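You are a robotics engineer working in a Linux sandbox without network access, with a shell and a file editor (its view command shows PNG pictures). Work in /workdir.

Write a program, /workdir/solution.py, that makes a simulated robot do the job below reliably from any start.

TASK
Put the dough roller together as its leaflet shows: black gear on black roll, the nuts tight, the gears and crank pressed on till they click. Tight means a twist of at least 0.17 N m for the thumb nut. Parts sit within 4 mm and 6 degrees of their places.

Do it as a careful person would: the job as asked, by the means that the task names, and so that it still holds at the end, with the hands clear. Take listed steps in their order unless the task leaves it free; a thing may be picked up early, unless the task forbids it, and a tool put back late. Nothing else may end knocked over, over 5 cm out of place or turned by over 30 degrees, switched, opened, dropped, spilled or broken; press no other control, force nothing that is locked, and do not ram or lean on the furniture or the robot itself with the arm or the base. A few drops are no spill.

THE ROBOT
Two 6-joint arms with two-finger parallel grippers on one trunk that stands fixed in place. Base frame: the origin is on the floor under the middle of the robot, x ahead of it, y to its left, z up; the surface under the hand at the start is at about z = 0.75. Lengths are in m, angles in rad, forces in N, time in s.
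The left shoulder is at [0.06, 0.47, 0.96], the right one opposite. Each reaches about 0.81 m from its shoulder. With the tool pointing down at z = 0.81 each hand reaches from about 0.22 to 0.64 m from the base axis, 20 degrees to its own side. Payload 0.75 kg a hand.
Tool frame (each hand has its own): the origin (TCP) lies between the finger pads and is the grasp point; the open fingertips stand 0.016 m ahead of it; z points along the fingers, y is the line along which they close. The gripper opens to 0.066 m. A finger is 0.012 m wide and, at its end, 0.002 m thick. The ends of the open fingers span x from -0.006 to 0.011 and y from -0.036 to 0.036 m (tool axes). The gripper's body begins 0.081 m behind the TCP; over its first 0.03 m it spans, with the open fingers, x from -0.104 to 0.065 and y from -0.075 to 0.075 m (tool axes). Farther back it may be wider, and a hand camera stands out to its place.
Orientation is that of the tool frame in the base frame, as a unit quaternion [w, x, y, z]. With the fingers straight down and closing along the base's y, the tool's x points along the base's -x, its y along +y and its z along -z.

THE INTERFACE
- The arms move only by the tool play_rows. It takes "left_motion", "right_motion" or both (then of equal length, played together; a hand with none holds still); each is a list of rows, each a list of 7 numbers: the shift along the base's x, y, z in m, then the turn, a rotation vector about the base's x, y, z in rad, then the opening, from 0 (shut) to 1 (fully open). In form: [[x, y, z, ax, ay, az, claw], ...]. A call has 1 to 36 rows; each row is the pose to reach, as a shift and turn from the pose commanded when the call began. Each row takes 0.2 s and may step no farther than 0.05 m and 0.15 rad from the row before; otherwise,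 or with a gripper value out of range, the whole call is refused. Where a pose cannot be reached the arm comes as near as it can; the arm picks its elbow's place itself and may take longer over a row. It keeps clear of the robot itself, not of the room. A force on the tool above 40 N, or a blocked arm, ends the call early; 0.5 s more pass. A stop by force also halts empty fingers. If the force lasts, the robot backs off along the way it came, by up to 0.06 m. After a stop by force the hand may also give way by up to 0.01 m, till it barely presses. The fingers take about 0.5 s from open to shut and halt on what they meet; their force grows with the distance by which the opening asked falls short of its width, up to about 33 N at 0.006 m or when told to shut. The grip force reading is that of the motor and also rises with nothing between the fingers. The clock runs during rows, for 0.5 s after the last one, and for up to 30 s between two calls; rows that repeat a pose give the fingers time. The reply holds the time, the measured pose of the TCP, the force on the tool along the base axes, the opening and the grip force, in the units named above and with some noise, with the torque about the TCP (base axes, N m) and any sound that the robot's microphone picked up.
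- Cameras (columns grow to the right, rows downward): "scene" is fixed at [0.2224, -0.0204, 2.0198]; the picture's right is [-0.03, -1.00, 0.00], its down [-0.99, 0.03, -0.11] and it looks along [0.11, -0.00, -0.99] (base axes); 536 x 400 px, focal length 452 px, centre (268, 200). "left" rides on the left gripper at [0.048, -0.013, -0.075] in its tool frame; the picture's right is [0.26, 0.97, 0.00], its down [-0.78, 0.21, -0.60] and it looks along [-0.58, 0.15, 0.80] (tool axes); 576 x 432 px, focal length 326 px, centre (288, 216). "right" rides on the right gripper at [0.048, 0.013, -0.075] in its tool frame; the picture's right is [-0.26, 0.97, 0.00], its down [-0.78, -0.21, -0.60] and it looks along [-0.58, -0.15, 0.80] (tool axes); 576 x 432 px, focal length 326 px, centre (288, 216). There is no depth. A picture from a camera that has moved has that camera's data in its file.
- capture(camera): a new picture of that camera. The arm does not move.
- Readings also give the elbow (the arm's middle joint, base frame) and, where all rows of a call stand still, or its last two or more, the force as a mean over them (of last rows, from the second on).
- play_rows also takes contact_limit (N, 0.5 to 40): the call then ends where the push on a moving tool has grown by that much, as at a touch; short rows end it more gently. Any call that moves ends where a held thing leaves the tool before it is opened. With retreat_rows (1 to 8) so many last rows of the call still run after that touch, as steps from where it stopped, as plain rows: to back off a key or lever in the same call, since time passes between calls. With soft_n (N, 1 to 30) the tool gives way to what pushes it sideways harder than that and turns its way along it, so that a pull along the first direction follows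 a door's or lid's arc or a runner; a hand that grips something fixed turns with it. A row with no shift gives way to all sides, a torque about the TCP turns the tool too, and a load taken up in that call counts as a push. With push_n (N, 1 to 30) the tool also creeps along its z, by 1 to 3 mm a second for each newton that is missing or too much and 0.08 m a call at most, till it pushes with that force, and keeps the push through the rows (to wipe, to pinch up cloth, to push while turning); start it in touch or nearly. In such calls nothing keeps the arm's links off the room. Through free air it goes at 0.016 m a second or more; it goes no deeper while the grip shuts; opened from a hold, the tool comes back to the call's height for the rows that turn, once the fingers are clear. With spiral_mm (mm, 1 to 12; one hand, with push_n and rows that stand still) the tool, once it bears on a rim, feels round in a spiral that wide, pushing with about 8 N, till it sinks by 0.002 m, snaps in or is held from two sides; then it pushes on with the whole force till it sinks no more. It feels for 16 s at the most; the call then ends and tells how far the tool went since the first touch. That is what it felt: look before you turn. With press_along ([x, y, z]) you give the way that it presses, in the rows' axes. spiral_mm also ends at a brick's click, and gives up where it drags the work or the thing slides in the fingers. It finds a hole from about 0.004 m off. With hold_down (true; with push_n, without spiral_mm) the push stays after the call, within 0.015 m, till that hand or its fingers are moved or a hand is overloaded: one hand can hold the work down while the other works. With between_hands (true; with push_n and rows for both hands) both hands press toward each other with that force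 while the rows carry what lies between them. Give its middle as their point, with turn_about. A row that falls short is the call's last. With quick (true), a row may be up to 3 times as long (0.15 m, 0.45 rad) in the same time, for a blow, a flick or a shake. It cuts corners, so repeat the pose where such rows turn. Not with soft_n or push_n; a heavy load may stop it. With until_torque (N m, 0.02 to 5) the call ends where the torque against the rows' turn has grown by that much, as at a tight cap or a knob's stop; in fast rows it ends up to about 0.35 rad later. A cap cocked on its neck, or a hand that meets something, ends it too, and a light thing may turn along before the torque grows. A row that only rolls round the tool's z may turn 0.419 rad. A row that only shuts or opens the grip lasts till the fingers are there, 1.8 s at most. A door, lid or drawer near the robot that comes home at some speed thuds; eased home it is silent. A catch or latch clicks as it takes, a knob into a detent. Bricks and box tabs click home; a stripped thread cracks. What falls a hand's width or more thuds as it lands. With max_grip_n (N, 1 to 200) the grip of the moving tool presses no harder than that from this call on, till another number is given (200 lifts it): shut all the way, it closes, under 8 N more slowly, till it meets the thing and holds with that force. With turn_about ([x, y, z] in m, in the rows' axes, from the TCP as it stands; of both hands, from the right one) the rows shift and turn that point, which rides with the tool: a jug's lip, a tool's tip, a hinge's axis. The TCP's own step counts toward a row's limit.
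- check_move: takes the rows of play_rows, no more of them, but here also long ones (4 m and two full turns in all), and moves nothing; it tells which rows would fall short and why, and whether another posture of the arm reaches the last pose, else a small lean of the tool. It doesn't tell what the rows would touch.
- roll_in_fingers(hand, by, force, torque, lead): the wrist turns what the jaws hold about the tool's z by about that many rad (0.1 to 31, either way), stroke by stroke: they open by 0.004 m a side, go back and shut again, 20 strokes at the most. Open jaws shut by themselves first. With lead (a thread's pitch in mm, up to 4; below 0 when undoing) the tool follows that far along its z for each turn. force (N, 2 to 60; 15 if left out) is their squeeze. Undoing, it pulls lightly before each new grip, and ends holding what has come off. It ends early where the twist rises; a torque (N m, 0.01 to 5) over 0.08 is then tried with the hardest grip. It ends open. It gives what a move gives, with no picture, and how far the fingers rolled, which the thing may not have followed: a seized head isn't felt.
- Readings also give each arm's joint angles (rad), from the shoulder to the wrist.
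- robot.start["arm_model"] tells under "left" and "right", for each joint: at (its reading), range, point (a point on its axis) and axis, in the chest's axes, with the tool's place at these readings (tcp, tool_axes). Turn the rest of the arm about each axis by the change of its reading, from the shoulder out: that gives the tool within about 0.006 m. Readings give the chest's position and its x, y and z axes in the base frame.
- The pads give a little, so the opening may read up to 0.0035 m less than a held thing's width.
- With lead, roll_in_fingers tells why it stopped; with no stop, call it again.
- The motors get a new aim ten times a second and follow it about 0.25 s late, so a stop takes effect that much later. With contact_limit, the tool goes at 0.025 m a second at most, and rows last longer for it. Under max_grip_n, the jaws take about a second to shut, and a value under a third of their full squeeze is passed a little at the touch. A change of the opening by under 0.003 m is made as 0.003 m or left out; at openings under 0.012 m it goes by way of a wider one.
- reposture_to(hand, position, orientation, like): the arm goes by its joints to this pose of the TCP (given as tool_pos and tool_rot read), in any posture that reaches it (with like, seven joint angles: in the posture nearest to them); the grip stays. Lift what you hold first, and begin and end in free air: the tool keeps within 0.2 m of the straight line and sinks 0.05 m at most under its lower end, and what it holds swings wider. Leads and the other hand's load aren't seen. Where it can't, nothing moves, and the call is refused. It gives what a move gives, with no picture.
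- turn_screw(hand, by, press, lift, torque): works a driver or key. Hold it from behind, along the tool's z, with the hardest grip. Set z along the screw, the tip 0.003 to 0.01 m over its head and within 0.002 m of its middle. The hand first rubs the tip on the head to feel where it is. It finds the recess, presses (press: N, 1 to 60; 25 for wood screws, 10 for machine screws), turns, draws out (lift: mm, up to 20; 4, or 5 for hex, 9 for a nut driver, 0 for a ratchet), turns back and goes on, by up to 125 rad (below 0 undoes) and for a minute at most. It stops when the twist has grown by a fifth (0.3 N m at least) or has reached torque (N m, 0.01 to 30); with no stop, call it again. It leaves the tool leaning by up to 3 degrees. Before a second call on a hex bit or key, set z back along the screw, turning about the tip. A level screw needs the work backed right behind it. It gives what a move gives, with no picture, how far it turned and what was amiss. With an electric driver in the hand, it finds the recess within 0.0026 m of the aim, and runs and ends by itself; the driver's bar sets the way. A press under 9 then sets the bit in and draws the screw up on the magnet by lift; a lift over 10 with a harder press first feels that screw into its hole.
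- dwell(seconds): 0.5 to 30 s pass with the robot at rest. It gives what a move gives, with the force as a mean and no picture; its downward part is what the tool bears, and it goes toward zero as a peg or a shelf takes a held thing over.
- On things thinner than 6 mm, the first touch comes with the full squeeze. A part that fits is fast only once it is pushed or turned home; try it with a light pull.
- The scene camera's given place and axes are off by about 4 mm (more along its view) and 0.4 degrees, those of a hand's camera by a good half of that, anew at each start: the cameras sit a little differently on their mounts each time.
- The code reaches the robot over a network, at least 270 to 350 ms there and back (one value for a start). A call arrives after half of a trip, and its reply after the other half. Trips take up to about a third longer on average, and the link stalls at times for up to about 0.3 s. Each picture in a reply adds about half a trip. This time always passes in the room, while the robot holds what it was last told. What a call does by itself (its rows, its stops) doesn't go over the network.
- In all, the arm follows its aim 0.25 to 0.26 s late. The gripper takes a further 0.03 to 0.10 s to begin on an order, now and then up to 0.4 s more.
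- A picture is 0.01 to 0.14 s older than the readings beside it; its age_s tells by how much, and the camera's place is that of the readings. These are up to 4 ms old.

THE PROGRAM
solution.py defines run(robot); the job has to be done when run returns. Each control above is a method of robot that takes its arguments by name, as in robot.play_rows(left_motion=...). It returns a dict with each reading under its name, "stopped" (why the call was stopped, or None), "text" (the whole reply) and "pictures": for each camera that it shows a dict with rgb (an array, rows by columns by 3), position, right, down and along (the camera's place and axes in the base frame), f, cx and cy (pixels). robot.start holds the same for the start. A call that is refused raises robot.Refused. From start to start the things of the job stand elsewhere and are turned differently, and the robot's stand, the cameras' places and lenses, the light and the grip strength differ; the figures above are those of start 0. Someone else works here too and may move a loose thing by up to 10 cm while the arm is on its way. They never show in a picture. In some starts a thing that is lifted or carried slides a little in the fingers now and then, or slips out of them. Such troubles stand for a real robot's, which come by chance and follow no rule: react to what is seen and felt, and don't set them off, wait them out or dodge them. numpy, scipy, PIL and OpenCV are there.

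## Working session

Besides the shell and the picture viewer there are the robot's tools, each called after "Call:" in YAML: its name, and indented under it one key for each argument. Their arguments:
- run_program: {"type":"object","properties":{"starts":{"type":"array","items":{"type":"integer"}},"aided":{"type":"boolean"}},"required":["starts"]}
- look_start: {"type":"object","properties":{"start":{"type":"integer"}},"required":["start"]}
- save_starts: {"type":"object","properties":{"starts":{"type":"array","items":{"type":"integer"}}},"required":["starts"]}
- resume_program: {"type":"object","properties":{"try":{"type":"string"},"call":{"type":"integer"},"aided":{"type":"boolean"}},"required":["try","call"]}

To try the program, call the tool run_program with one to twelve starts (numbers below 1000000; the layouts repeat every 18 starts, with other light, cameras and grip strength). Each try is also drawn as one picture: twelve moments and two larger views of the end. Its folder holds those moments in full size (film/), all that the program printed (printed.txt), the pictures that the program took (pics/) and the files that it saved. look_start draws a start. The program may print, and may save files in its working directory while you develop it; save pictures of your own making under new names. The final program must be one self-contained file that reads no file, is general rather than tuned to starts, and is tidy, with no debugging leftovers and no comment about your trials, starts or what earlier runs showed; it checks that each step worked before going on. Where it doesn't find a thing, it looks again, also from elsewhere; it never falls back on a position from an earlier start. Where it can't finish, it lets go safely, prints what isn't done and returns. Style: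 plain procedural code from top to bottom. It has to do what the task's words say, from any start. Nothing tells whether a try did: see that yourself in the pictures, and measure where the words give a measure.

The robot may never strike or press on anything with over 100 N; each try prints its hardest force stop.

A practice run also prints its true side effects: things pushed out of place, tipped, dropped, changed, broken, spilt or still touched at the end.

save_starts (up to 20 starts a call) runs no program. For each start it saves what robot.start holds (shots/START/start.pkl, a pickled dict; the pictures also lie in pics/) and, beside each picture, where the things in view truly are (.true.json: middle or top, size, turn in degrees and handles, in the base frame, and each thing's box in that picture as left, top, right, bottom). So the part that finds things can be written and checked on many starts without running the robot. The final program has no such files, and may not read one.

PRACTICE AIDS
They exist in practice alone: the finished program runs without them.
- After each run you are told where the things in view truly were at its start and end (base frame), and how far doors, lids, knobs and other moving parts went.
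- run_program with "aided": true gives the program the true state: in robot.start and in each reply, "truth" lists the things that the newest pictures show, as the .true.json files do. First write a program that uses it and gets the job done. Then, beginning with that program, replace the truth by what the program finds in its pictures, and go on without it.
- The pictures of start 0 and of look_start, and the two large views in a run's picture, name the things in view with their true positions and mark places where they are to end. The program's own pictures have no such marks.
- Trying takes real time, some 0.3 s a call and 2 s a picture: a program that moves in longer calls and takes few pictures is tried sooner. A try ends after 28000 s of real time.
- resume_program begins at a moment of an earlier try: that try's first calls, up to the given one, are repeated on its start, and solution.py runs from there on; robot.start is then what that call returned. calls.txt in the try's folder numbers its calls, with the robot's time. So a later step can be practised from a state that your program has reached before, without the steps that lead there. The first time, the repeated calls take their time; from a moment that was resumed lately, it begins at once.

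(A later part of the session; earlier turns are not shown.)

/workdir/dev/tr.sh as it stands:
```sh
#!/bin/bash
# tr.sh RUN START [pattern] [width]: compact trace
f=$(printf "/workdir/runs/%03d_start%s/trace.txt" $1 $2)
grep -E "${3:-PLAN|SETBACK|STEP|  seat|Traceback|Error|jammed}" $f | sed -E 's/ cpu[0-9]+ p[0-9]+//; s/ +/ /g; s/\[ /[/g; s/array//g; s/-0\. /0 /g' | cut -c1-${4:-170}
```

```bash
cd /workdir && dev/tr.sh 33 84 'guard|PUSH|pushing|strokes|GIVEN' 200 | grep -v "pushing" | head -64 | cut -c1-170; python3 dev/z2.py 33 84 72 81 61 56 57 2>&1 | tail -50
```

```text
[65 168s] stock guard 0.77 at [729. 305. 750.] up [0 -0.91 0.42] err [-1. -1. -2.] tilt 64
[1227 2618s] inspect guard 0.79 at [730. 305. 751.] up [-0.01 -0.89 0.45] err [0 -1. -1.] tilt 64
[1227 2618s] PLAN guard inf
[1227 2618s] strokes 167 inf 95 -1.7
[1227 2618s] PUSH guard left drag [0.68 94.98 0. 0. 0. 0. ] [0.43 -0.16 -0.89] [-34.69 -11.72 50.91]
[1242 2673s] inspect guard 0.14 at [702. 370. 783.] up [0.15 -0.61 -0.78] err [-24. 63. 31.] tilt 64
[1251 2696s] search guard 0.81 at [725. 305. 750.] up [-0.01 -0.89 0.46] err [-1. -2. -2.] tilt 64
[1255 2706s] inspect guard 0.81 at [724. 305. 751.] up [0 -0.9 0.44] err [-2. -2. -1.] tilt 64
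[1255 2706s] PLAN guard inf
[1255 2706s] strokes 196 inf 31 -0.4
[1255 2706s] PUSH guard left [18.23 3.58 0. 0. 0. 17.57] [0.56 -0.49 -0.67] [-31.02 1.69 63.79]
[1269 2759s] inspect guard 0.8 at [745. 303. 752.] up [-0.01 -0.89 0.45] err [0 -2. -0.] tilt 64
[1269 2759s] PLAN guard inf
[1269 2759s] strokes 85 inf -4 0.3
[1269 2759s] PUSH guard left [-1.08 -13.5 0. 0 0 7.96] [0.47 -0.07 -0.88] [58.77 -5.12 27.46]
[1281 2805s] inspect guard 0.82 at [746. 282. 753.] up [-0.01 -0.89 0.45] err [0. -2. 1.] tilt 64
[1281 2805s] PLAN guard inf
[1281 2805s] strokes 66 inf -25 2.2
[1281 2805s] PUSH guard left [3.66 11.59 0. 0 0 -14.06] [0.61 -0.43 -0.67] [36.08 0.79 61.82]
[1296 2856s] inspect guard 0.8 at [750. 286. 753.] up [-0.01 -0.9 0.43] err [-1. -1. 1.] tilt 64
[1296 2856s] PLAN guard inf
[1296 2856s] strokes 45 inf 49 -0.2
[1296 2856s] PUSH guard left drag [-17.33 46.13 0. 0. 0. 0. ] [0.44 -0.22 -0.87] [16.25 -11.72 58.29]
[1308 2905s] inspect guard 0.29 at [733. 294. 776.] up [0.1 -0.11 -0.99] err [-20. 0. 24.] tilt 64
[1310 2911s] inspect guard 0.31 at [749. 299. 760.] up [0.13 -0.92 0.37] err [-4. 5. 8.] tilt 64
[1319 2933s] search guard 0.83 at [753. 293. 751.] up [-0.01 -0.89 0.46] err [0 -1. -1.] tilt 64
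[1323 2945s] inspect guard 0.79 at [752. 293. 753.] up [0. -0.9 0.43] err [-1. -1. 1.] tilt 64
[1323 2945s] PLAN guard inf
[1323 2945s] strokes 67 inf 15 -0.1
[1323 2945s] PUSH guard left [-4.52 -7.48 0. 0 0. 11.38] [0.45 -0.22 -0.87] [59.57 -0.29 42.31]
[1335 2987s] inspect guard 0.75 at [753. 277. 753.] up [-0.01 -0.9 0.43] err [0 -1. 1.] tilt 64
[1335 2987s] PLAN guard inf
[1335 2987s] strokes 47 inf 60 0.0
[1335 2987s] PUSH guard left drag [-12.95 58.67 0. 0. 0. 0. ] [0.68 0.19 -0.71] [27.27 -13.54 36.97]
[1347 3032s] inspect guard 0.71 at [742. 276. 750.] up [-0.02 -0.91 0.42] err [0. -1. -2.] tilt 64
[1347 3032s] PLAN guard inf
[1347 3032s] strokes 60 inf -21 0.9
[1347 3032s] PUSH guard left [17.79 22.62 0. 0. 0. -13.43] [0.45 -0.55 -0.7 ] [-12.58 8.69 63.02]
[1360 3081s] inspect guard 0.79 at [761. 292. 751.] up [-0.01 -0.91 0.42] err [-1. -1. -1.] tilt 64
[1360 3081s] PLAN guard inf
[1360 3081s] strokes 53 inf 37 -0.4
[1360 3081s] PUSH guard left [-20.64 -5.9 0. 0 0. 20.84] [0.65 0.17 -0.74] [43.59 -9.64 23.09]
[1374 3128s] inspect guard 0.8 at [744. 286. 752.] up [-0.01 -0.9 0.43] err [-1. -1. 0.] tilt 64
[1374 3128s] PLAN guard inf
[1374 3128s] strokes 61 inf -6 0.6
[1374 3128s] PUSH guard left [18.85 28.62 0. 0 0. -11.59] [0.55 -0.06 -0.83] [-7.98 1.2 62.72]
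[1386 3168s] inspect guard 0.81 at [758. 315. 752.] up [-0.01 -0.9 0.44] err [-1. -1. -0.] tilt 64
[1386 3168s] PLAN guard inf
[1386 3168s] strokes 73 inf 21 -0.2
[1386 3168s] PUSH guard left [-10.6 -13.22 0. 0 0 12.93] [0.56 -0.25 -0.79] [37.09 -8.4 17.83]
[1398 3211s] inspect guard 0.82 at [747. 308. 752.] up [-0.01 -0.89 0.46] err [-1. -1. 0.] tilt 64
[1398 3211s] PLAN guard inf
[1398 3211s] strokes 75 inf 22 -0.2
[1398 3211s] PUSH guard left [9.61 28.39 0. 0 0. 7.3 ] [0.63 -0.12 -0.77] [-27.72 7.57 64.29]
[1411 3260s] inspect guard 0.8 at [760. 327. 751.] up [-0.01 -0.89 0.45] err [-1. -2. -1.] tilt 64
[1411 3260s] PLAN guard inf
[1411 3260s] strokes 80 3.6 27 -0.3
[1411 3260s] strokes 80 inf 27 -0.3
[1411 3260s] PUSH guard left [-12.1 -8.9 0. 0 0 16.26] [0.62 -0.27 -0.74] [46.94 -9.1 14.12]
[1424 3306s] inspect guard 0.76 at [753. 310. 751.] up [-0.01 -0.9 0.43] err [0. -1. -1.] tilt 64
[1424 3306s] PLAN guard inf
[1424 3306s] strokes 37 inf 46 -0.7
[1424 3306s] PUSH guard left [12.06 49.78 0. 0. 0. 1.26] [0.58 -0.09 -0.81] [-10.55 9.07 64.61]
[1437 3353s] inspect guard 0.72 at [773. 353. 752.] up [-0.01 -0.9 0.43] err [0 -1. 0.] tilt 64
84 1255 guard side r0.68->0.71 plan [18.  4. 18.] got [21. -2.] tip [-31.   2.  64.] lean 48.0 dz [0.5, 1.9]
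84 1269 guard side r0.71->0.71 plan [ -1. -14.   8.] got [  1. -21.] tip [59. -5. 27.] lean 28.0 dz [-0.2, -3.3]
84 1281 guard side r0.71->0.71 plan [  4.  12. -14.] got [4. 4.] tip [36.  1. 62.] lean 48.0 dz [1.6, 0.9]
84 1323 guard side r0.71->0.72 plan [-5. -7. 11.] got [  1. -16.] tip [60. -0. 42.] lean 30.0 dz [2.9, -4.9]
84 1347 guard side r0.71->0.72 plan [ 18.  23. -13.] got [19. 16.] tip [-13.   9.  63.] lean 46.0 dz [-0.2, 0.8]
84 1360 guard side r0.72->0.71 plan [-21.  -6.  21.] got [-17.  -6.] tip [ 44. -10.  23.] lean 42.0 dz [2.8, 0.4]
84 1374 guard side r0.71->0.72 plan [ 19.  29. -12.] got [14. 29.] tip [-8.  1. 63.] lean 34.0 dz [0.9, 0.5]
84 1386 guard side r0.72->0.71 plan [-11. -13.  13.] got [-11.  -7.] tip [37. -8. 18.] lean 38.0 dz [-1.6, -3.8]
84 1398 guard side r0.71->0.71 plan [10. 28.  7.] got [13. 19.] tip [-28.   8.  64.] lean 40.0 dz [2.2, 0.6]
84 1411 guard side r0.71->0.71 plan [-12.  -9.  16.] got [ -7. -17.] tip [47. -9. 14.] lean 42.0 dz [1.7, -2.7]
84 1424 guard side r0.71->0.72 plan [12. 50.  1.] got [20. 43.] tip [-11.   9.  65.] lean 36.0 dz [0.9, -2.2]
84 1437 guard side r0.72->0.73 plan [  3.  27. -13.] got [ 9. 24.] tip [ 3.  5. 63.] lean 38.0 dz [3.8, -1.7]
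84 1449 guard side r0.73->0.72 plan [-14.  -3.  14.] got [ -6. -15.] tip [48. -9. 15.] lean 44.0 dz [1.8, -2.5]
72 1313 guard side r0.69->0.69 plan [ 16.   9. -12.] got [12. 16.] tip [19. 19. 74.] lean 31.0 dz [0.1, -1.5]
81 1235 guard side r0.73->0.72 plan [ -2.  10. -14.] got [ 2. 17.] tip [-58.  -9.  26.] lean 46.0 dz [1.1, -1.3]
81 1246 guard side r0.72->0.71 plan [-26.   5. -14.] got [-11.  14.] tip [-37. -10.  29.] lean 42.0 dz [1.5, 0.2]
81 1258 guard side r0.71->0.73 plan [-35. -48. -21.] got [ -1. -47.] tip [43.  8. 64.] lean 46.0 dz [1.6, 1.8]
81 1275 guard side r0.73->0.72 plan [-14.  41. -34.] got [ 6. 38.] tip [-40.  -9.  25.] lean 44.0 dz [-0.6, -1.4]
61 217 block side r0.69->0.64 plan [-53. -53. -34.] got [-48. -43.] tip [25. 16. 26.] lean 43.0 dz [-0.4, 0.7]
61 1968 guard side r0.66->0.60 plan [-47.  25.  30.] got [-47.  41.] tip [-3. 10. 72.] lean 28.0 dz [2.9, 2.0]
57 372 block side r0.65->0.67 plan [ 21. -20. -49.] got [ 19. -20.] tip [ 23. -21.   1.] lean 30.0 dz [3.8, 2.5]
```

View /workdir/runs/033_start84/film.png

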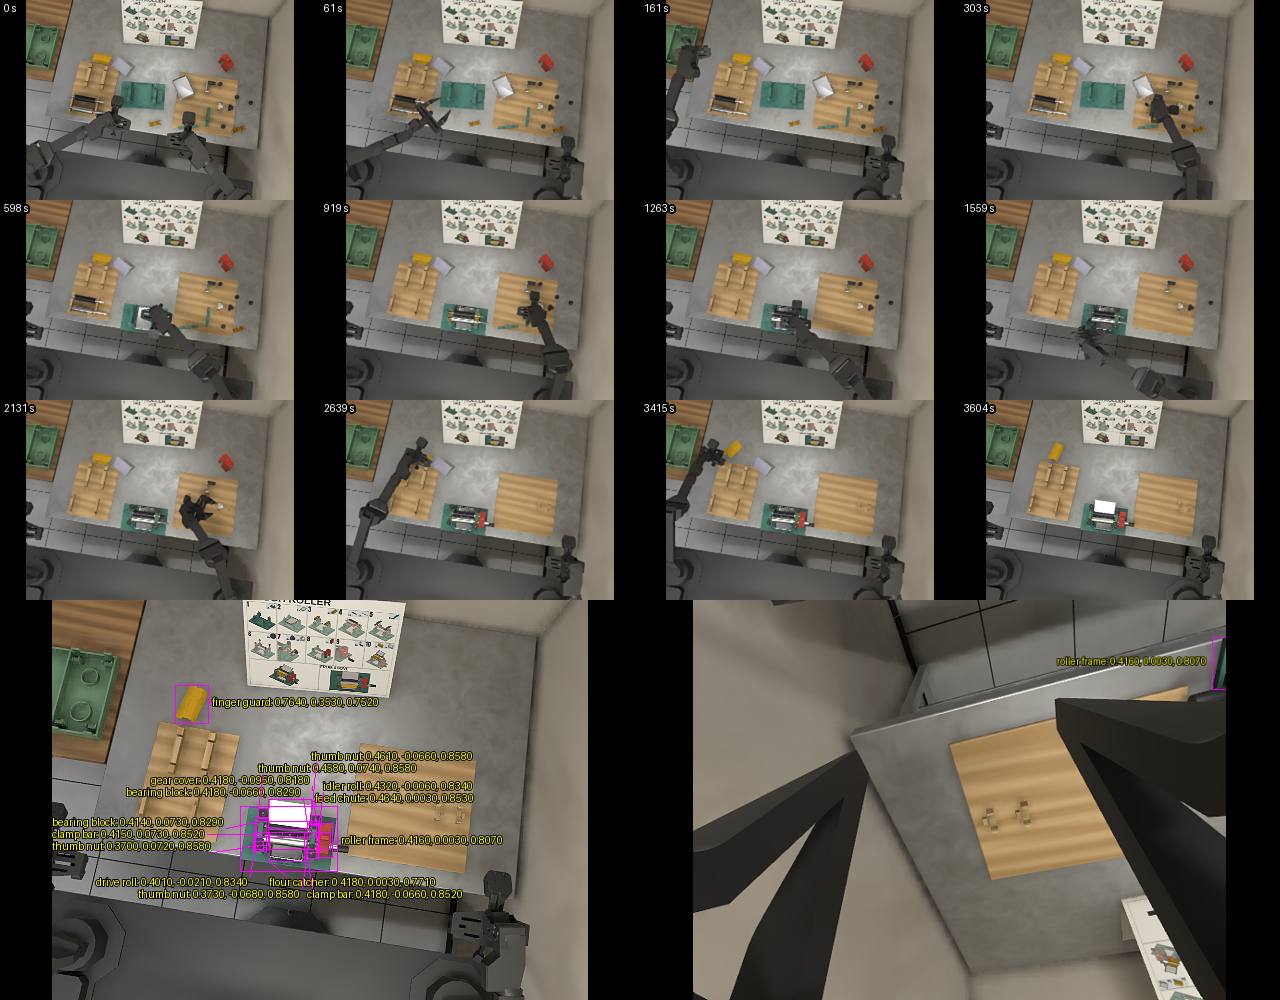

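```bash
cd /workdir && grep -h -A3 "PUSH guard.*drag" runs/033_start*/trace.txt | cut -c1-170; grep -n -i -A8 "guard" src/20_parts.py | head -50; cat src/70_grasps.py
```

```text
[1354 2884s cpu156 p275] PUSH guard left drag [ 7.71 42.29  0.    0.    0.    0.  ] [ 0.07 -0.03 -1.  ] [ -0.54 -10.98  12.22]
[1357 2916s cpu156 p275]   pushing [-0.55  0.64 -1.79] F [-4.2, 1.5, -0.9] T [0.0, 0.01, 0.0] w 0.0 g 22.9
[1358 2918s cpu156 p275]   pushing [ 0.77  0.07 -0.62] F [6.6, -3.2, 6.8] T [0.05, 0.09, 0.0] w 0.0 g 22.9
[1359 2922s cpu156 p275]   pushing [ 0.46  1.41 -2.18] F [5.1, -2.2, 3.6] T [0.0, 0.09, 0.02] w 0.0 g 23.1
--
[85 262s cpu63 p30] PUSH guard left drag [41.71 -9.77  0.    0.    0.    0.  ] [ 0.18 -0.03 -0.98] [-4.06 -9.51 37.59]
[88 299s cpu63 p30]   pushing [0.08 0.16 0.76] F [-0.8, 1.0, -0.6] T [-0.08, -0.09, 0.0] w 0.0 g 21.2
[89 301s cpu63 p30]   pushing [-0.16  0.11  0.3 ] F [0.5, -1.2, 2.6] T [-0.03, -0.03, 0.02] w 0.0 g 21.0
[90 305s cpu63 p30]   pushing [-0.47  0.1   0.45] F [-2.9, 1.1, 0.6] T [-0.04, 0.03, 0.02] w 0.0 g 21.2
--
[1301 2735s cpu153 p262] PUSH guard left drag [-30.62  11.11   0.     0.     0.     0.  ] [ 0.32 -0.7  -0.63] [ 19.37 -11.89  46.02]
[1305 2766s cpu153 p262]   pushing [ 1.85 -0.24  3.11] F [3.4, -2.4, -1.2] T [0.02, 0.07, -0.07] w 0.0 g 25.8
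[1306 2768s cpu153 p262]   pushing [ 1.37 -0.53  2.24] F [0.6, 0.0, 3.0] T [-0.04, -0.05, 0.07] w 0.0 g 26.2
[1307 2772s cpu153 p262]   pushing [-0.5  -0.49  1.7 ] F [-1.5, 0.9, 0.5] T [0.0, -0.05, 0.08] w 0.0 g 25.6
--
[1325 2845s cpu210 p266] PUSH guard left drag [-20.68  15.96   0.     0.     0.     0.  ] [ 0.37 -0.71 -0.6 ] [ 26.25 -12.63  58.7 ]
[1331 2887s cpu210 p266]   pushing [0.98 0.15 0.85] F [1.9, -1.5, -1.0] T [-0.01, 0.02, -0.08] w 0.0 g 25.8
[1332 2889s cpu210 p266]   pushing [-0.09  1.61 -3.07] F [2.1, 0.0, 1.7] T [0.04, -0.01, 0.03] w 0.0 g 26.1
[1333 2892s cpu210 p266]   pushing [-1.81  0.45 -4.08] F [0.3, -0.9, 2.7] T [0.03, -0.04, 0.08] w 0.0 g 25.6
--
[1227 2618s cpu134 p249] PUSH guard left drag [ 0.68 94.98  0.    0.    0.    0.  ] [ 0.43 -0.16 -0.89] [-34.69 -11.72  50.91]
[1234 2650s cpu134 p249]   pushing [ 0.46 -0.06 -0.44] F [2.8, -1.4, -0.6] T [0.04, 0.0, -0.02] w 0.0 g 25.7
[1235 2652s cpu134 p249]   pushing [1.44 0.59 0.23] F [0.8, -0.3, 3.5] T [0.0, -0.13, 0.01] w 0.0 g 26.0
[1236 2659s cpu134 p249]   pushing [-3.57  5.1  -9.96] F [-6.0, 0.1, -0.3] T [0.0, -0.11, -0.02] w 0.0 g 26.2
--
[1296 2856s cpu191 p263] PUSH guard left drag [-17.33  46.13   0.     0.     0.     0.  ] [ 0.44 -0.22 -0.87] [ 16.25 -11.72  58.29]
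[1300 2881s cpu191 p263]   pushing [ 0.15 -1.07  3.62] F [-6.8, 2.3, 0.3] T [-0.03, -0.08, 0.02] w 0.0 g 26.2
[1301 2884s cpu191 p263]   pushing [ 0.38 -0.25 -0.67] F [6.4, -0.4, 6.3] T [0.02, 0.07, 0.02] w 0.0 g 25.9
[1302 2888s cpu191 p263]   pushing [ -3.98   4.32 -13.44] F [3.9, 0.8, -0.2] T [-0.03, 0.06, -0.03] w 0.0 g 25.8
--
[1335 2987s cpu220 p274] PUSH guard left drag [-12.95  58.67   0.     0.     0.     0.  ] [ 0.68  0.19 -0.71] [ 27.27 -13.54  36.97]
[1339 3010s cpu220 p274]   pushing [ 0.99 -0.26  2.7 ] F [1.4, -0.2, 0.0] T [0.04, 0.06, 0.06] w 0.0 g 26.1
[1340 3012s cpu220 p274]   pushing [-1.73  0.39 -5.09] F [1.8, -0.6, 0.0] T [0.05, -0.02, 0.04] w 0.0 g 26.0
[1341 3018s cpu220 p274]   pushing [ -4.27   5.24 -14.28] F [1.9, -0.3, -0.6] T [0.0, -0.04, -0.07] w 0.0 g 25.3
67:    define('guard', plate + [box(-50, 50, -1.9, 1.9, 28.6, 52), box(-50, 50, -1.9, 26, 52, 56)], 'yellow', 2.5,
68-           rests=((0, -52, 24), EY, -EZ, EZ), tilts=(12, 24))
69-
70-    slope = [(-25.2, 42.7), (31.3, 72.2)]
71-    rails = mirrored([prism(0, slope + [(31.3, 86.4), (-25.2, 56.9)], 50.2, 52.7)], 0)
72-    define('chute', plate + [box(-50, 50, -1.8, 1.8, 28.6, 56.5), prism(0, slope + [(31.3, 75.2), (-25.2, 45.7)], -50.2, 50.2)] + rails,
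73-           'steel', 2.5, rests=((0, -72.2, 29.5), (0, 42.7, 23.4), (0, 29.5, -56.5), EZ), tilts=(12, 24))
74-
75-


# ---------------------------------------------------------------- how the parts are held and where they go

def pinch(point, axis, width, bites=(7,), cost=0.0, slack=6, pad=2.5, towards=None, spins=range(0, 360, 15), firm=True):
    """Two facing spots on a part, in mm. bites: how far the fingertips may reach past them; slack: the room beside each open finger;
    spins: by how many degrees about the axis the fingers may point away from the direction towards; firm: fit for mounting."""
    axis = unit(axis)
    z = np.cross(EX if abs(axis[0]) < 0.9 else EY, axis) if towards is None else towards
    return dict(point=np.array(point) * MM, axis=axis, width=width * MM, bites=np.array(bites) * MM, cost=cost, pad=pad * MM, firm=firm,
                opening=np.clip(width + 2 * slack, 13, 66) * MM, turns=np.c_[np.cross(axis, z), axis, z] @ turns(1, np.radians(spins)))


def across_x(degrees):
    return np.array([0, np.cos(np.radians(degrees)), np.sin(np.radians(degrees))])


ROLL_PINCHES = [pinch((x, 0, 0), EY, 30, (7, 4), abs(x) / 12, 4) for x in (3, -12, 18)]
GEAR_PINCHES = [pinch((20.3, 0, 0), EY, 20.7, (5, 3), 0, 4), pinch((6, 0, 0), EY, 34, (6,), 1.5, 4), pinch((12.1, 0, 0), EX, 24.2, (7,), 2)]
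PINCHES = {
    'frame': [pinch((x, y, 82), EY, 24.8, (8,)) for x in (-70.1, 70.1) for y in (-42.6, 42.6)] + [pinch((x, 0, 58), EX, 15.8, (8,), 0.3) for x in (-70.1, 70.1)],
    'tray': [pinch((x, 60.5, 12), across_x(-5), 4.2, (7, 4), abs(x) / 30, 5) for x in (0, -12, 12, -28, 28)]
            + [pinch((45.5, y, 12), across_x(-5)[[1, 0, 2]], 4.2, (7, 4), abs(y) / 30, 5) for y in (0, -30, 30)],
    'block': [pinch((0, 0, 18), EX, 23, (9, 5)), pinch((0, 22, 9), EX, 23, (6,), 1.2), pinch((0, 0, 13), EZ, 26, (7,), 0.5), pinch((0, 25, 13), EZ, 26, (7,), 1.2)]
             + [pinch((x, 0, 22), EY, 59.2, (4, 2), 1.2) for x in (0, 2)],
    'drive roll': ROLL_PINCHES,
    'idler roll': ROLL_PINCHES,
    'bar': [pinch((0, 0, 15), EX, 12, (4.8, 2.5)), pinch((0, 0, 16), EY, 40, (5, 3), 0.5), pinch((3, 0, 18), EY, 40, (5, 3), 0.7), pinch((0, 0, 10), EZ, 20, (5,), 0.8), pinch((0, 32, 4), EX, 16, (3,), 1.5)],
    'nut': [pinch((0, 0, 11), EY, 24, (7, 4), 0, 5, 0), pinch((0, 0, 8.5), EZ, 17, (6,), 0.8)],
    'white gear': GEAR_PINCHES,
    'black gear': GEAR_PINCHES,
    'cover': [pinch((1, 0, 108), EY, 11.4, (8, 4), 0.6), pinch((1, 0, 108), EX, 20, (8, 4))]
             + [pinch((-7, y, z), EY, 2.5, (6,), 1.5) for y in (-37.75, 37.75) for z in (4, 50)] + [pinch((0, y, 60), EX, 31.4, (8,), 1.5) for y in (-36, 36)]
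             + [pinch((14, y, 55), EY, width, (6,), 1.2, 3) for y, width in ((-31.15, 15.7), (15.4, 47.2))],
    'crank': [pinch((15.5, 0, 0), across_x(a), 19.8, (6, 4), 0, 5) for a in range(0, 180, 15)]
             + [pinch((x, 0, -52), across_x(a), 19.2, (6,), 1.5, 5) for a in range(0, 180, 45) for x in (22, 42)] + [pinch((7.25, 0, -26), EX, 4.5, (4,), 1.5)],
    'guard': [pinch((x, 12, 54), EY, 27.9, (9,), abs(x) / 40) for x in (0, -30, 30)] + [pinch((x, 0, 36), EY, 3.8, (8,), 1) for x in (-42, 42)]
             + [pinch((x, 15, 54), EZ, 4, (5, 2), 0.5 + abs(x) / 60, 4) for x in (0, -44, 44)]
             + [pinch((x, y, z), across_x(a), width, (0, -1.2), cost + abs(x) / 30 + abs(spin) / 6, 4, 2.5, across_x(a - 90), [spin], spin == 0)
                for x in (0, -20, 20) for spin in (-15, 0, 15) for y, z, a, width, cost in ((7.35, 27.65, 78, 58, 1.5), (11.5, 27.4, 70, 60.8, 1))]
             + [pinch((x, 18.3, 54), EZ, 4, (0,), 3, 4, 3.2, EY, (38, -38), False) for x in (49.3, -49.3)],
    'chute': [pinch((x, y, 54.2 + 0.522 * (y + 25.2)), EX, 2.5, (4.5, 2.5), abs(y) / 40) for x in (-51.45, 51.45) for y in (-15, 3, 21)]
             + [pinch((x, 0, 12), EY, 3.6, (7,), 1 + abs(x) / 60) for x in (0, -45, 45)]
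             + [pinch((0, y, 44.2 + 0.522 * (y + 25.2)), across_x(117.6), 2.7, (7,), 0.5) for y in (-17, 23)]}


def twins_of(shape):
    """The turns that leave a shape looking the same."""
    if shape['round_about'] is not None:
        return poses(np.zeros(3), turns(int(shape['round_about'].argmax()), np.radians(np.arange(0, 360, 15))))
    return poses(np.zeros(3), turns(2, np.radians([0, 180] if shape['twofold'] else [0])))


def grasps_of(shape):
    """All grasps in which the gripper fits round a shape; 'tools' holds the tool's pose in the shape's axes for each twin."""
    if 'grasps' not in shape:
        shape['grasps'], points, known = [], np.vstack([shape['edge'], shape['skin'][::2]]), set()
        for spot in PINCHES[shape['name']]:
            for R in np.vstack([spot['turns'], spot['turns'] * (-1, -1, 1)]):
                for rank, bite in enumerate(spot['bites']):
                    tools = twins_of(shape) @ pose(spot['point'] - R @ (spot['pad'], 0, TIP - bite), R)
                    keys = {tuple(np.round(tool.ravel() * 2000 + 0.123)) for tool in tools}
                    if not keys & known:
                        known |= keys
                        held = apply(inv(tools[0]), points)
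                        if hand_gap(held, spot['width']).min() > -0.0007 and hand_gap(np.vstack([held, held[::3] + 0.015 * EZ]), spot['opening']).min() > 0.0012:
                            shape['grasps'].append(dict(spot, tools=tools, cost=spot['cost'] + 0.3 * rank))
    return shape['grasps']


def seat(name, place, entry, way=-EZ):
    """A part's place in the frame's axes, the way it goes in and how far before its place it first meets something (mm)."""
    return dict(name=name, T=pose(np.array(place) * MM), entry=entry * MM, way=way, thing=None, done=False, checks=0)


STEPS = ([seat('tray', (0, 0, 11.5), 77)] + [seat('block', (x, 0, 66), 26) for x in (-70.1, 70.1)]
         + [seat('idler roll', (0, 15.5, 84), 20), seat('drive roll', (0, -15.5, 84), 20)] + [seat('bar', (x, 0, 92), 22) for x in (-70.1, 70.1)]
         + [seat('nut', (x, y, 100), 14) for x, y in ((70.1, 44.1), (-70.1, -44.1), (-70.1, 44.1), (70.1, -44.1))]
         + [seat('black gear', (87, 15.5, 84), 22.5, -EX), seat('white gear', (87, -15.5, 84), 50.5, -EX), seat('cover', (98.6, 0, 11.5), 106),
            seat('crank', (117, -15.5, 84), 20.5, -EX), seat('guard', (0, -46.1, 60.5), 27.5), seat('chute', (0, 46.1, 60.5), 27.5)])
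PRESSED = ('black gear', 'white gear', 'crank')
FASTENED = PRESSED + ('nut',)


def frame_pose():
    return things_named('frame')[0]['T']
```

```bash
cd /workdir && cat src/72_planning.py; cat src/55_clearance.py
```

```text
# ---------------------------------------------------------------- planning who carries a part, and by way of where

HANDS = ('left', 'right')
STAND_OFF = 0.045
HOP_COST = 3.0
STANDS = {'drive roll': (), 'idler roll': (), 'white gear': (EX, -EX, EZ), 'black gear': (EX, -EX, EZ), 'block': (EZ, EX, EY), 'nut': (EZ, EX),
          'bar': (EZ, EX), 'cover': (EZ, EX, -EX), 'guard': KINDS['guard']['rests'][:1], 'chute': KINDS['chute']['rests'][:2]}
# An overturned part is set down askew, with one of these directions up, and falls from there into a pose in which it stands.
TOPPLES = {'guard': unit([(0.35, -0.25, 0.9), (-0.35, -0.25, 0.9), (0, -0.87, -0.5)]), 'bar': unit([(0.77, 0, -0.64)])}


def backed(tool, distance):
    return shifted(tool, -distance * tool[:3, 2])


def posture_cost(q):
    """Postures are poor with the elbow stretched, the wrist straight or a joint near its end."""
    ends = np.minimum(q - LOW, HIGH - q)[..., 3:].min(-1)
    cost = (12 * np.maximum(0.9 - q[..., 2], 0) ** 2 + 10 * np.maximum(0.6 - np.abs(q[..., 4]), 0) ** 2 + 20 * np.maximum(0.35 - ends, 0) ** 2
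            + 100 * np.maximum(q[..., 1] - HIGH[1] + 0.12, 0) ** 2 + 0.3 * (np.abs(q[..., 3]) > 1.9))
    return np.where((q[..., 2] > 0.45) & (np.abs(q[..., 4]) > 0.22) & (ends > 0.1), cost, np.inf)


def lean_cost(tools, way):
    return 0.8 * (1 - tools[..., :3, 2] @ unit(way))


def stance(arm, tool, grasp, way, cloud, stand_off=STAND_OFF, caution=1):
    """The cost and posture of holding a part that comes or leaves along the way, with room for the open hand to come and go."""
    tools = np.array([tool, backed(tool, stand_off / 3), backed(tool, stand_off), shifted(tool, -way / 2), shifted(tool, -way)])
    gap = hand_room(tools[:1], grasp['opening'], cloud, 0.006)[0]
    if gap < 0.0008:
        return np.inf, None
    qs = postures(arm, tools)
    costs = np.where(np.abs(qs - qs[0]).max((0, 2)) < 0.8, posture_cost(qs[0]), np.inf)
    costs[~((qs[..., 2] > 0.38) & (qs[..., 4] * np.sign(qs[0, :, 4]) > 0.15)).all(0)] = np.inf
    for k in np.argsort(costs):
        if costs[k] < np.inf and arm_room(arm, qs[:, k], True).min() > 0.008:
            gap = min(gap, hand_room(tools[1:3], grasp['opening'], cloud, 0.006).min(), hand_room(tools[[0, 3, 4]], grasp['width'], cloud, 0.006).min())
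            if gap > 0.0008:
                return lean_cost(tool, way) + caution * (costs[k] + 0.08 * max(5 - gap / MM, 0) ** 2), qs[0, k]
    return np.inf, None


def site(places, way, grasps, extra=0.0, caution=1):
    """Some poses of a part, with a first, hopeful cost for each hand, grasp and twin. With caution, awkward holds cost more."""
    places, tools = np.reshape(places, (-1, 4, 4)), np.array([grasp['tools'] for grasp in grasps])
    costs = np.full((len(places), 2) + tools.shape[:2], np.inf, np.float32)
    corners = np.c_[hand_points(0.013)[[0, 1, 2, 3, 4, 5, 6, 7] + list(range(48, 84))], np.ones(44)]
    for k, T in enumerate(places):
        placed = T @ tools
        fits = (placed[..., 2, :] @ corners.T).min(-1) > TABLE_Z - 0.003
        for h, hand in enumerate(HANDS):
            near = fits & (norm(placed[..., :3, :] @ (0, 0, -0.2, 1) - ARMS[hand]['shoulder']) < 0.603)
            if near.any():
                costs[k, h][near] = caution * posture_cost(postures(ARMS[hand], placed[near])).min(1) + lean_cost(placed[near], way)
    extra = np.zeros(len(places)) + extra
    costs += extra[:, None, None, None]
    return dict(places=places, way=way, extra=extra, costs=costs, least=costs.min(3), known={}, stand_off=STAND_OFF, caution=caution, surcharge=0)


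def free_spots(radius, cloud, keep_out):
    """Flat, free spots for a thing of this size: some near each arm and some that both may reach. Also how tight each is."""
    cells = MAP[::3, ::3].reshape(-1, 3).astype(float)
    ring = cells[:, None] + np.c_[circle(radius + 0.004, sides=8), np.zeros(8)]
    floors = floor_under(ring)
    cells[:, 2] = floors[:, 0]
    freedom = np.minimum(cKDTree(np.vstack([cloud, keep_out])[:, :2]).query(cells[:, :2])[0] - radius, room_gap(cells + 0.1 * EZ) - radius)
    good = (np.ptp(floors, axis=1) == 0) & (cells[:, 2] < BOARD_Z + 0.001) & on_table(cells, radius + 0.012) & (freedom > 0.006)
    good &= room_gap(ring + 0.02 * EZ).min(1) > 0.004
    cells, tightness = cells[good], np.maximum(1 - freedom[good] / 0.05, 0)
    left, right = (norm(cells - ARMS[hand]['shoulder'] * (1, 1, 0) - cells * EZ) for hand in HANDS)
    chosen = []
    for distance, count in ((np.abs(left - 0.45), 3), (np.abs(right - 0.45), 3), (np.maximum(left, right), 4), (left + right + np.maximum(left - 0.57, 0) * 3, 2),
                            (left + right + np.maximum(right - 0.57, 0) * 3, 2)):
        merits = -distance - 0.08 * tightness ** 2
        for _ in range(count if len(cells) else 0):
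            for k in chosen:
                merits[norm(cells - cells[k]) < 0.05] = -np.inf
            chosen += [merits.argmax()] * int(merits.max() > -np.inf)
    return cells[chosen], tightness[chosen]


def staging(shape, grasps, cloud, keep_out=np.zeros((0, 3)), ups=None):
    """Poses in which a part may be put down for a while: those in which it stands firmly, or with the given directions up."""
    places, extra = [], []
    for up in STANDS.get(shape['name'], shape['rests']) if ups is None else ups:
        corners = (shape['corners'] - shape['middle']) @ upright_turn(up).T
        turning = shape['round_about'] is None or abs(up @ shape['round_about']) < 0.9
        yaws = turns(2, np.radians(np.arange(0, 180 if shape['twofold'] and up[2] > 0.9 else 360, 30 if turning else 360)))
        for spot, tightness in zip(*free_spots(norm(corners[:, :2]).max(), cloud, keep_out)):
            for R in yaws @ upright_turn(up):
                places.append(pose(spot - corners[:, 2].min() * EZ - R @ shape['middle'], R))
                extra.append(0.3 * tightness)
    return site(places, -0.04 * EZ, grasps, np.array(extra), 3)


def settle(where, k, h, g, grasps, cloud):
    """Checks the best twin of a hopeful entry in full. Returns the cost, the tool's pose and the posture once it has stood the check."""
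    twin = where['costs'][k, h, g].argmin()
    if (k, h, g, twin) in where['known']:
        return where['known'][k, h, g, twin]
    tool = where['places'][k] @ grasps[g]['tools'][twin]
    cost, q = stance(ARMS[HANDS[h]], tool, grasps[g], where['way'], nearby(cloud, tool[None, :3, 3], 0.27), where['stand_off'], where['caution'])
    where['known'][k, h, g, twin] = dict(tool=tool, q=q, T=tool @ inv(grasps[g]['tools'][0]), arm=ARMS[HANDS[h]], grasp=grasps[g], place=k)
    where['costs'][k, h, g, twin] = cost + where['extra'][k]
    where['least'][k, h, g] = where['costs'][k, h, g].min()
    return None


def cheapest_way(start, between, goal, grasps, cloud):
    """The cheapest chain of holds from the start to the goal, through up to three places between. Returns its cost and its holds."""
    own = np.array([grasp['cost'] for grasp in grasps], np.float32)
    for _ in range(3000):
        onward, resting = [goal['least'].min(0, initial=np.inf) + goal['surcharge'] + own], []
        for _ in range(3 if between and len(between['places']) else 0):
            resting.append((between['least'] + onward[-1]).min((1, 2)))
            onward.append((between['least'] + resting[-1][:, None, None]).min(0) + own + HOP_COST)
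        totals = start['least'].min(0) + np.array(onward)
        hops, h, g = np.unravel_index(totals.argmin(), totals.shape)
        if totals.min() == np.inf:
            break
        entries = [(start, start['least'][:, h, g].argmin(), h, g)]
        for level in range(hops - 1, -1, -1):
            k = (between['least'][:, h, g] + resting[level]).argmin()
            entries.append((between, k, h, g))
            h, g = np.unravel_index((between['least'][k] + onward[level]).argmin(), onward[level].shape)
            entries.append((between, k, h, g))
        entries.append((goal, goal['least'][:, h, g].argmin(), h, g))
        holds = [settle(*entry, grasps, cloud) for entry in entries]
        if all(holds):
            return totals.min(), holds
    return np.inf, None


def is_along_stud(grasp):
    return grasp['tools'][0][2, 2] < -0.99


def seat_site(thing, steps, grasps):
    """Some seats for one kind of part as a goal. The crank may go on turned about its shaft.
    A nut that is held askew can only be set on its stud, to be taken anew from above."""
    step, places = steps[0], frame_pose() @ np.array([step['T'] for step in steps])
    way = frame_pose()[:3, :3] @ step['way']
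    if step['name'] == 'crank':
        angles = np.radians(np.arange(-120, 121, 15))
        return site(places @ poses(np.zeros(3), turns(0, angles)), way * (step['entry'] + 0.015), grasps, 0.5 * np.abs(angles))
    goal = site(places, way * (step['entry'] + 0.015), grasps)
    goal['surcharge'] = np.where([grasp['firm'] for grasp in grasps], 0, np.inf)
    if step['name'] == 'guard':
        goal['stand_off'] = 0.2 * STAND_OFF
    if step['name'] == 'nut':
        goal['surcharge'] = np.where([is_along_stud(grasp) for grasp in grasps], 0, np.inf if thing.get('started') else HOP_COST - 0.5)
    return goal


def plan(thing, steps, ignored=()):
    """The first carry toward one of some seats: the holds at its start and end, and the step if the end is that step's seat."""
    grasps, cloud = grasps_of(thing['shape']), obstacles(thing, *ignored)
    start, goal = site(thing['T'], way_out(thing), grasps), seat_site(thing, steps, grasps)
    cost, holds = cheapest_way(start, None, goal, grasps, cloud)
    if cost > HOP_COST + 1.5 and not thing.get('started'):
        cost, holds = cheapest_way(start, staging(thing['shape'], grasps, cloud), goal, grasps, cloud)
    if not holds:
        return dict(cost=np.inf)
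    return dict(cost=cost, start=holds[0], end=holds[1], step=steps[holds[1]['place'] % len(steps)] if len(holds) == 2 else None)


def way_out(thing):
    """The way along which a part came to where it is: back along it the part comes free. A started part is only eased."""
    way = thing.get('way', -0.045 * EZ)
    return unit(way) * (1e-4 if thing['shape']['name'] in FASTENED else 0.011) if thing.get('started') else way


# ---------------------------------------------------------------- keeping clear of things

TIP = 0.0166
OPEN = 0.066
# A finger's section at some places along the tool's z: z, x from, x to, y from, y to (y counted from half the opening).
FINGER = np.array([(-81, -21, 21, 3, 24), (-58.1, -21, 21, 3, 24), (-58, -32, 28, 6, 30), (-45, -32, 28, 6, 30),
                   (-30, -20.9, 16.9, 5.4, 24.3), (16.6, -1.7, 8.1, 0, 1.64)]) * MM
BODY = np.array([[(-42, -75, -110), (25, 75, -81)], [(25, -36, -110), (66, 36, -72)], [(-104, -35, -152), (40, 35, -98)],
                 [(-34, -34, -215), (34, 34, -110)]]) * MM


def hand_points(width):
    """Points on the fingers (the first 48) and on the gripper's body, in tool axes."""
    fingers = [(x, s * (y + width / 2), row[0]) for row in FINGER[::-1] for s in (1, -1) for x in row[1:3] for y in row[3:]]
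    shares = np.indices((3, 3, 2)).reshape(3, -1).T / (2, 2, 1)
    return np.vstack([fingers] + [low + shares * (high - low) for low, high in BODY])


def hand_gap(points, width):
    """About how far each point (tool axes) lies from the gripper. The body counts as a little bigger than it is."""
    x, y, z = points[..., 0], np.abs(points[..., 1]) - width / 2, points[..., 2]
    x0, x1, y0, y1 = (np.interp(z, FINGER[:, 0], FINGER[:, k]) for k in range(1, 5))
    gap = np.maximum.reduce([0.93 * (x0 - x), 0.97 * (x - x1), y0 - y, 0.9 * (y - y1), z - TIP, FINGER[0, 0] - z])
    for low, high in BODY:
        gap = np.minimum(gap, np.maximum(low - points, points - high).max(-1) - 0.003)
    return gap


def room_gap(points):
    """How far points lie from the table, the boards, the wall, the leaflet and the robot's own platform."""
    gap = np.minimum.reduce([points[..., 2] - floor_under(points), points[..., 1] - TABLE['right'] - 0.002,
                             np.maximum(points[..., 0] - 0.182, points[..., 2] - 0.845)])
    for thing in things_named('leaflet'):
        gap = np.minimum(gap, depth_outside(thing['shape'], apply(inv(thing['T']), points).reshape(-1, 3)).reshape(gap.shape) - 0.012)
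    return gap


def cloud_of(shape):
    """Points about 3 mm apart on a shape, without the flat top of a board."""
    if 'cloud' not in shape:
        points = np.vstack([shape['edge'], shape['skin']])
        points = points[points[:, 2] > {'rack board': 8.1 * MM, 'gear board': 8.1 * MM, 'frame': 11.6 * MM}.get(shape['name'], -1)]
        shape['cloud'] = points[np.unique(np.floor(points / 0.003), axis=0, return_index=True)[1]]
    return shape['cloud']


def obstacles(*ignored):
    """Points on all things that stand or lie on the table."""
    return np.vstack([np.zeros((1, 3))] + [apply(thing['T'], cloud_of(thing['shape'])) for thing in THINGS if thing['state'] != 'held'
                                           and thing['shape']['name'] != 'leaflet' and all(thing is not other for other in ignored)])


def other_arm(arm):
    return ARMS['left' if arm['hand'] == 'right' else 'right']


def nearby(cloud, points, margin):
    return cloud[np.all((cloud > points.min(0) - margin) & (cloud < points.max(0) + margin), 1)]


def hand_room(tools, width, cloud, enough=0.03):
    """The least gap between the gripper and the things round it, at each tool pose. The fingertips may come closest."""
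    placed = hand_points(width) @ np.swapaxes(tools[:, :3, :3], 1, 2) + tools[:, None, :3, 3]
    gaps = (room_gap(placed) + np.r_[[0.003] * 8, [0] * 40, [-0.004] * 72]).min(1)
    for k in range(len(tools) if len(cloud) else 0):
        gaps[k] = min(gaps[k], hand_gap(apply(inv(tools[k]), nearby(cloud, placed[k], enough)), width).min(initial=enough))
    return gaps


def arm_room(arm, qs, alone=False):
    """The least gap between the arm's links and the room or the robot itself, at each posture."""
    balls, radii = arm_balls(arm, qs + joint_error(arm, qs))
    gaps = (room_gap(balls[:, 3:14]) - radii[3:14]).min(1)
    own = np.maximum(norm(balls[:, 13:, :2] - arm['shoulder'][:2]) - 0.11, balls[:, 13:, 2] - 1.02) - radii[13:]
    gaps = np.minimum(gaps, own.min(1))
    if not alone:
        other = other_arm(arm)
        theirs = arm_balls(other, other['q'] + joint_error(other, other['q']))[0]
        gaps = np.minimum(gaps, (norm(balls[:, :, None] - theirs) - radii - radii[:, None]).min((1, 2)))
    return gaps


def clearance(arm, qs, width, cloud):
    """The least gap at each posture between the arm, with what it holds, and all else. A load has to stay over the table."""
    qs, load = np.reshape(qs, (-1, 6)), other_arm(arm)['held']
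    tools = tool_pose(arm, qs)
    if load:
        cloud = np.vstack([cloud, apply(load['T'], cloud_of(load['shape']))])
    gaps = np.minimum(hand_room(tools, width, cloud), arm_room(arm, qs))
    if arm['held']:
        shape = arm['held']['shape']
        for k, T in enumerate(tools @ arm['held']['in hand']):
            corners = apply(T, shape['corners'])
            gaps[k] = min(gaps[k], room_gap(corners).min(), apply(T, shape['middle'])[0] - TABLE['near'] + 0.01,
                          depth_outside(shape, apply(inv(T), nearby(cloud, corners, 0.03)[::3])).min(initial=0.03))
    return gaps


def joint_line(a, b, step=0.06):
    return a + np.linspace(0, 1, int(np.abs((b - a) * (1, 1, 1, 0.6, 0.6, 0.4)).max() / step) + 2)[:, None] * (b - a)


def route(arm, goal, width):
    """Corners of a way through free air, by joints, from where the arm is to the goal; None if there is none."""
    cloud, start = obstacles(), arm['q']
    ends = clearance(arm, [start, goal], width, cloud) - 0.002

    def is_free(a, b):
        qs = joint_line(a, b)
        needed = np.minimum(0.022, np.min(ends + 0.04 * norm((qs[:, None] - [start, goal])[..., :5]), 1))
        return all(np.all(clearance(arm, qs[k::4], width, cloud) > needed[k::4]) for k in (2, 0, 1, 3) if k < len(qs))
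    if is_free(start, goal):
        return [goal]
    rng = np.random.default_rng(0)
    raised = np.array([0, -1, 0.3, 0, 0.3, 0])
    for amount in (0.15, 0.3, 0.5):
        for corners in ([(start + goal) / 2 + amount * raised], [start + amount * raised, goal + amount * raised]):
            corners = list(np.clip(corners, LOW + 0.15, HIGH - 0.08)) + [goal]
            if all(is_free(a, b) for a, b in zip([start] + corners, corners)):
                return corners
    trees = [[start]], [[goal]]
    for attempt in range(150):
        mine, theirs = trees[attempt % 2], trees[1 - attempt % 2]
        branch = mine[rng.integers(len(mine))]
        corner = np.clip(branch[-1] + rng.uniform(0, 0.4) * raised + rng.normal(0, rng.uniform(0.05, 0.5), 6), LOW + 0.15, HIGH - 0.08)
        if is_free(branch[-1], corner):
            mine.append(branch + [corner])
            for other in sorted(theirs, key=lambda b: norm(b[-1] - corner))[:2]:
                if is_free(corner, other[-1]):
                    way = mine[-1] + other[::-1]
                    return (way[::-1] if attempt % 2 else way)[1:]
    return None
```

```bash
cd /workdir && for f in runs/03[0-3]_start*/trace.txt; do awk -v f=${f:5:12} '/PLAN guard [0-9]/{p=1; sub(/^\[[^]]*\] /,""); printf "\n%s %s |", f, substr($0,12,75); next} p&&/at grasp|  grip|SETBACK|STEP|SLID/{sub(/^\[[^]]*\] +/,""); printf " %s;", substr($0,1,42)} /STEP|PLAN [a-fh-z]|PUSH/{p=0}' $f; done | sed 's/  */ /g' | grep "27\.[46]" | cut -c1-230
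```

```text
032_start38/ 14.5 left [ 0. 7.35 27.65] [ 0.17 -0.29 -0.94] [ 0.06 -0.33 -0.94] None | at grasp [ 3.55 -0.84 6.12] low; grip 0.0 of 58.0; SETBACK the fingers missed the guard;
032_start38/ 9.6 left [-20. 7.35 27.65] [ 0.22 -0.03 -0.98] [ 0.19 -0.11 -0.98] Non | at grasp [ 2.42 -0.67 4.03] low; grip 12.6 of 58.0; SETBACK the fingers missed the guard;
032_start38/ 8.3 left [ 0. 7.35 27.65] [ 0.22 -0.03 -0.98] [ 0.19 -0.11 -0.98] None |
032_start38/ 8.1 left [ 0. 7.35 27.65] [ 0.22 -0.02 -0.98] [ 0.19 -0.11 -0.98] None | at grasp [ 2.15 -1.15 4.42] low; grip 0.0 of 58.0; SETBACK the fingers missed the guard;
032_start38/ 9.4 left [20. 7.35 27.65] [ 0.22 -0.03 -0.98] [ 0.11 -0.19 -0.98] None | at grasp [ 2.13 -0.38 2.64] low; grip 55.9 of 58.0;
032_start38/ 1.9 left [ 0. 11.5 27.4] [ 0.04 -0.07 -1. ] [ 0.94 -0.02 -0.34] [ 0. -4 | at grasp [ 1.08 -0.15 4.48] low; grip 58.5 of 60.8; STEP guard done;
032_start40/ 1.9 right [ 0. 11.5 27.4] [-0.07 0.04 -1. ] [ 0.94 -0.01 -0.34] [ 0. - | at grasp [2.57 0.04 1.99] low; grip 58.8 of 60.8; SLID 3.2; STEP guard done;
032_start41/ 3.1 left [ 0. 11.5 27.4] [ 0.01 -0.04 -1. ] [ 0.94 0.01 -0.34] [ 0. -4 | at grasp [ 0.67 -0.56 -0.17] ; grip 58.5 of 60.8; STEP guard done;
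032_start43/ 2.4 left [ 0. 11.5 27.4] [ 0.08 0.02 -1. ] [ 0.94 -0.01 -0.34] [ 0. -4 | at grasp [ 0.99 -0.55 4.05] low; grip 58.8 of 60.8; STEP guard done;
032_start45/ 32.3 left [-20. 11.5 27.4] [ 0.27 0.05 -0.96] [ 0.08 -0.26 -0.96] None | at grasp [ 3.18 -2.67 3.6 ] low; grip 58.6 of 60.8;
032_start45/ 20.9 left [-20. 7.35 27.65] [ 0.21 -0.26 -0.94] [ 0.21 -0.26 -0.94] No | at grasp [ 4.64 -3.5 4.96] low; grip 55.7 of 58.0;
032_start47/ 2.8 left [-20. 11.5 27.4] [ 0.04 0.07 -1. ] [ 0.94 -0.05 -0.34] [ 0. | at grasp [ 0.71 -0.72 1.72] low; grip 58.7 of 60.8; STEP guard done;
032_start48/ 18.8 left [20. 7.35 27.65] [ 0.26 -0.22 -0.94] [-0.06 -0.33 -0.94] None | at grasp [2.32 0.61 2.66] low; grip 55.9 of 58.0;
032_start63/ 1.9 right [ 0. 11.5 27.4] [-0.04 -0.07 -1. ] [ 0.94 0. -0.34] [ 0. - | at grasp [3.22 1.71 3.94] low; grip 59.1 of 60.8; SLID 20.7; SLID 9.6; SETBACK the guard has turned too far in th;
032_start63/ 1.9 right [ 0. 11.5 27.4] [-0.04 0.07 -1. ] [ 0.94 -0.01 -0.34] [ 0. - | at grasp [3.9 1.25 5.88] low; grip 58.6 of 60.8; SLID 4.0; STEP guard done;
033_start55/ 1.6 left [ 0. 11.5 27.4] [ 0.02 -0.04 -1. ] [ 0.94 0.01 -0.34] [ 0. -4 | at grasp [ 2.36 -0.23 0.85] low; grip 59.2 of 60.8; SETBACK the guard has turned too far in th;
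033_start55/ 2.0 left [ 0. 11.5 27.4] [ 0.04 -0.07 -1. ] [ 0.94 0.01 -0.34] [ 0. -4 | at grasp [ 0.85 -0.58 -4.32] low; grip 58.8 of 60.8; SLID 3.4; STEP guard done;
033_start56/ 11.7 left [-20. 7.35 27.65] [ 0.22 -0.04 -0.98] [ 0.19 -0.11 -0.98] No | at grasp [ 2.24 -0.72 5.57] low; grip 0.0 of 58.0; SETBACK the fingers missed the guard;
033_start56/ 9.1 left [ 0. 7.35 27.65] [ 0.22 -0.04 -0.98] [ 0.11 -0.19 -0.98] None | at grasp [ 1.21 -1.15 3.53] low; grip 0.0 of 58.0; SETBACK the fingers missed the guard;
033_start56/ 9.0 left [ 0. 7.35 27.65] [ 0.22 -0.04 -0.98] [ 0.19 -0.11 -0.98] None |
033_start56/ 8.2 left [ 0. 7.35 27.65] [ 0.22 -0.04 -0.98] [ 0.19 -0.11 -0.98] None | at grasp [ 2.15 -0.36 2.47] low; grip 55.9 of 58.0;
033_start56/ 2.1 left [ 0. 11.5 27.4] [ 0.08 -0.04 -1. ] [ 0.94 -0.02 -0.34] [ 0. -4 | at grasp [ 1.2 -0.08 -0.1 ] low; grip 58.8 of 60.8; STEP guard done;
033_start57/ 1.7 left [ 0. 11.5 27.4] [ 0. 0.04 -1. ] [ 0.94 -0.01 -0.34] [ 0. -4 | at grasp [ 1.42 -0.32 0.08] low; grip 59.2 of 60.8; STEP guard done;
033_start58/ 1.9 right [ 0. 11.5 27.4] [-0.07 0.04 -1. ] [ 0.94 -0.01 -0.34] [ 0. - | at grasp [4.37 1.57 2.99] low; grip 59.0 of 60.8; SETBACK stopped: stopped in row 4 (right h; RECOVERY SETBACK the guard has slipped out;
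033_start58/ 1.9 right [ 0. 11.5 27.4] [-0.08 0.03 -1. ] [ 0.94 -0.01 -0.34] [ 0. - | at grasp [1.66 1.11 2.18] low; grip 58.9 of 60.8; STEP guard done;
033_start59/ 2.9 left [ 0. 11.5 27.4] [ 0. -0.05 -1. ] [ 0.94 0.02 -0.34] [ 0. -4 | at grasp [ 0.54 -0.12 0.58] ; grip 58.7 of 60.8; STEP guard done;
033_start61/ 2.2 left [ 0. 11.5 27.4] [ 0.08 -0. -1. ] [ 0.94 -0.05 -0.34] [ 0. -4 | at grasp [ 0.59 -0.05 1.8 ] low; grip 58.3 of 60.8; STEP guard done;
033_start64/ 1.7 left [ 0. 11.5 27.4] [ 0.03 -0.04 -1. ] [ 0.94 0.01 -0.34] [ 0. -4 | at grasp [ 1.32 -0.74 0.16] low; grip 59.0 of 60.8; SLID 4.3; STEP guard done;
033_start65/ 2.7 left [-20. 11.5 27.4] [ 0.04 0.07 -1. ] [ 0.94 -0.03 -0.34] [ 0. | at grasp [ 1.1 -1.36 1.61] low; grip 58.8 of 60.8; STEP guard done;
033_start67/ 1.9 right [ 0. 11.5 27.4] [-0.04 -0.07 -1. ] [ 0.94 0.01 -0.34] [ 0. - | at grasp [2.21 2.08 2.8 ] low; grip 59.1 of 60.8; STEP guard done;
033_start72/ 12.0 left [20. 11.5 27.4] [ 0.17 -0.21 -0.96] [ 0.2 0.18 -0.96] None | at grasp [ 1.84 -1.03 2.97] low; grip 58.3 of 60.8; SETBACK stopped: stopped in row 6 (left ha; RECOVERY SETBACK the guard has slipped out;
033_start72/ 3.1 left [20. 11.5 27.4] [-0.04 -0.07 -1. ] [ 0.94 -0.03 -0.34] [ 0. -4 | at grasp [2.09 1.16 1.86] low; grip 59.1 of 60.8; STEP guard done;
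033_start81/ 1.9 right [ 0. 11.5 27.4] [-0.04 -0.07 -1. ] [ 0.94 0.01 -0.34] [ 0. - | at grasp [3.46 0.72 3.26] low; grip 59.2 of 60.8; STEP guard done;
```

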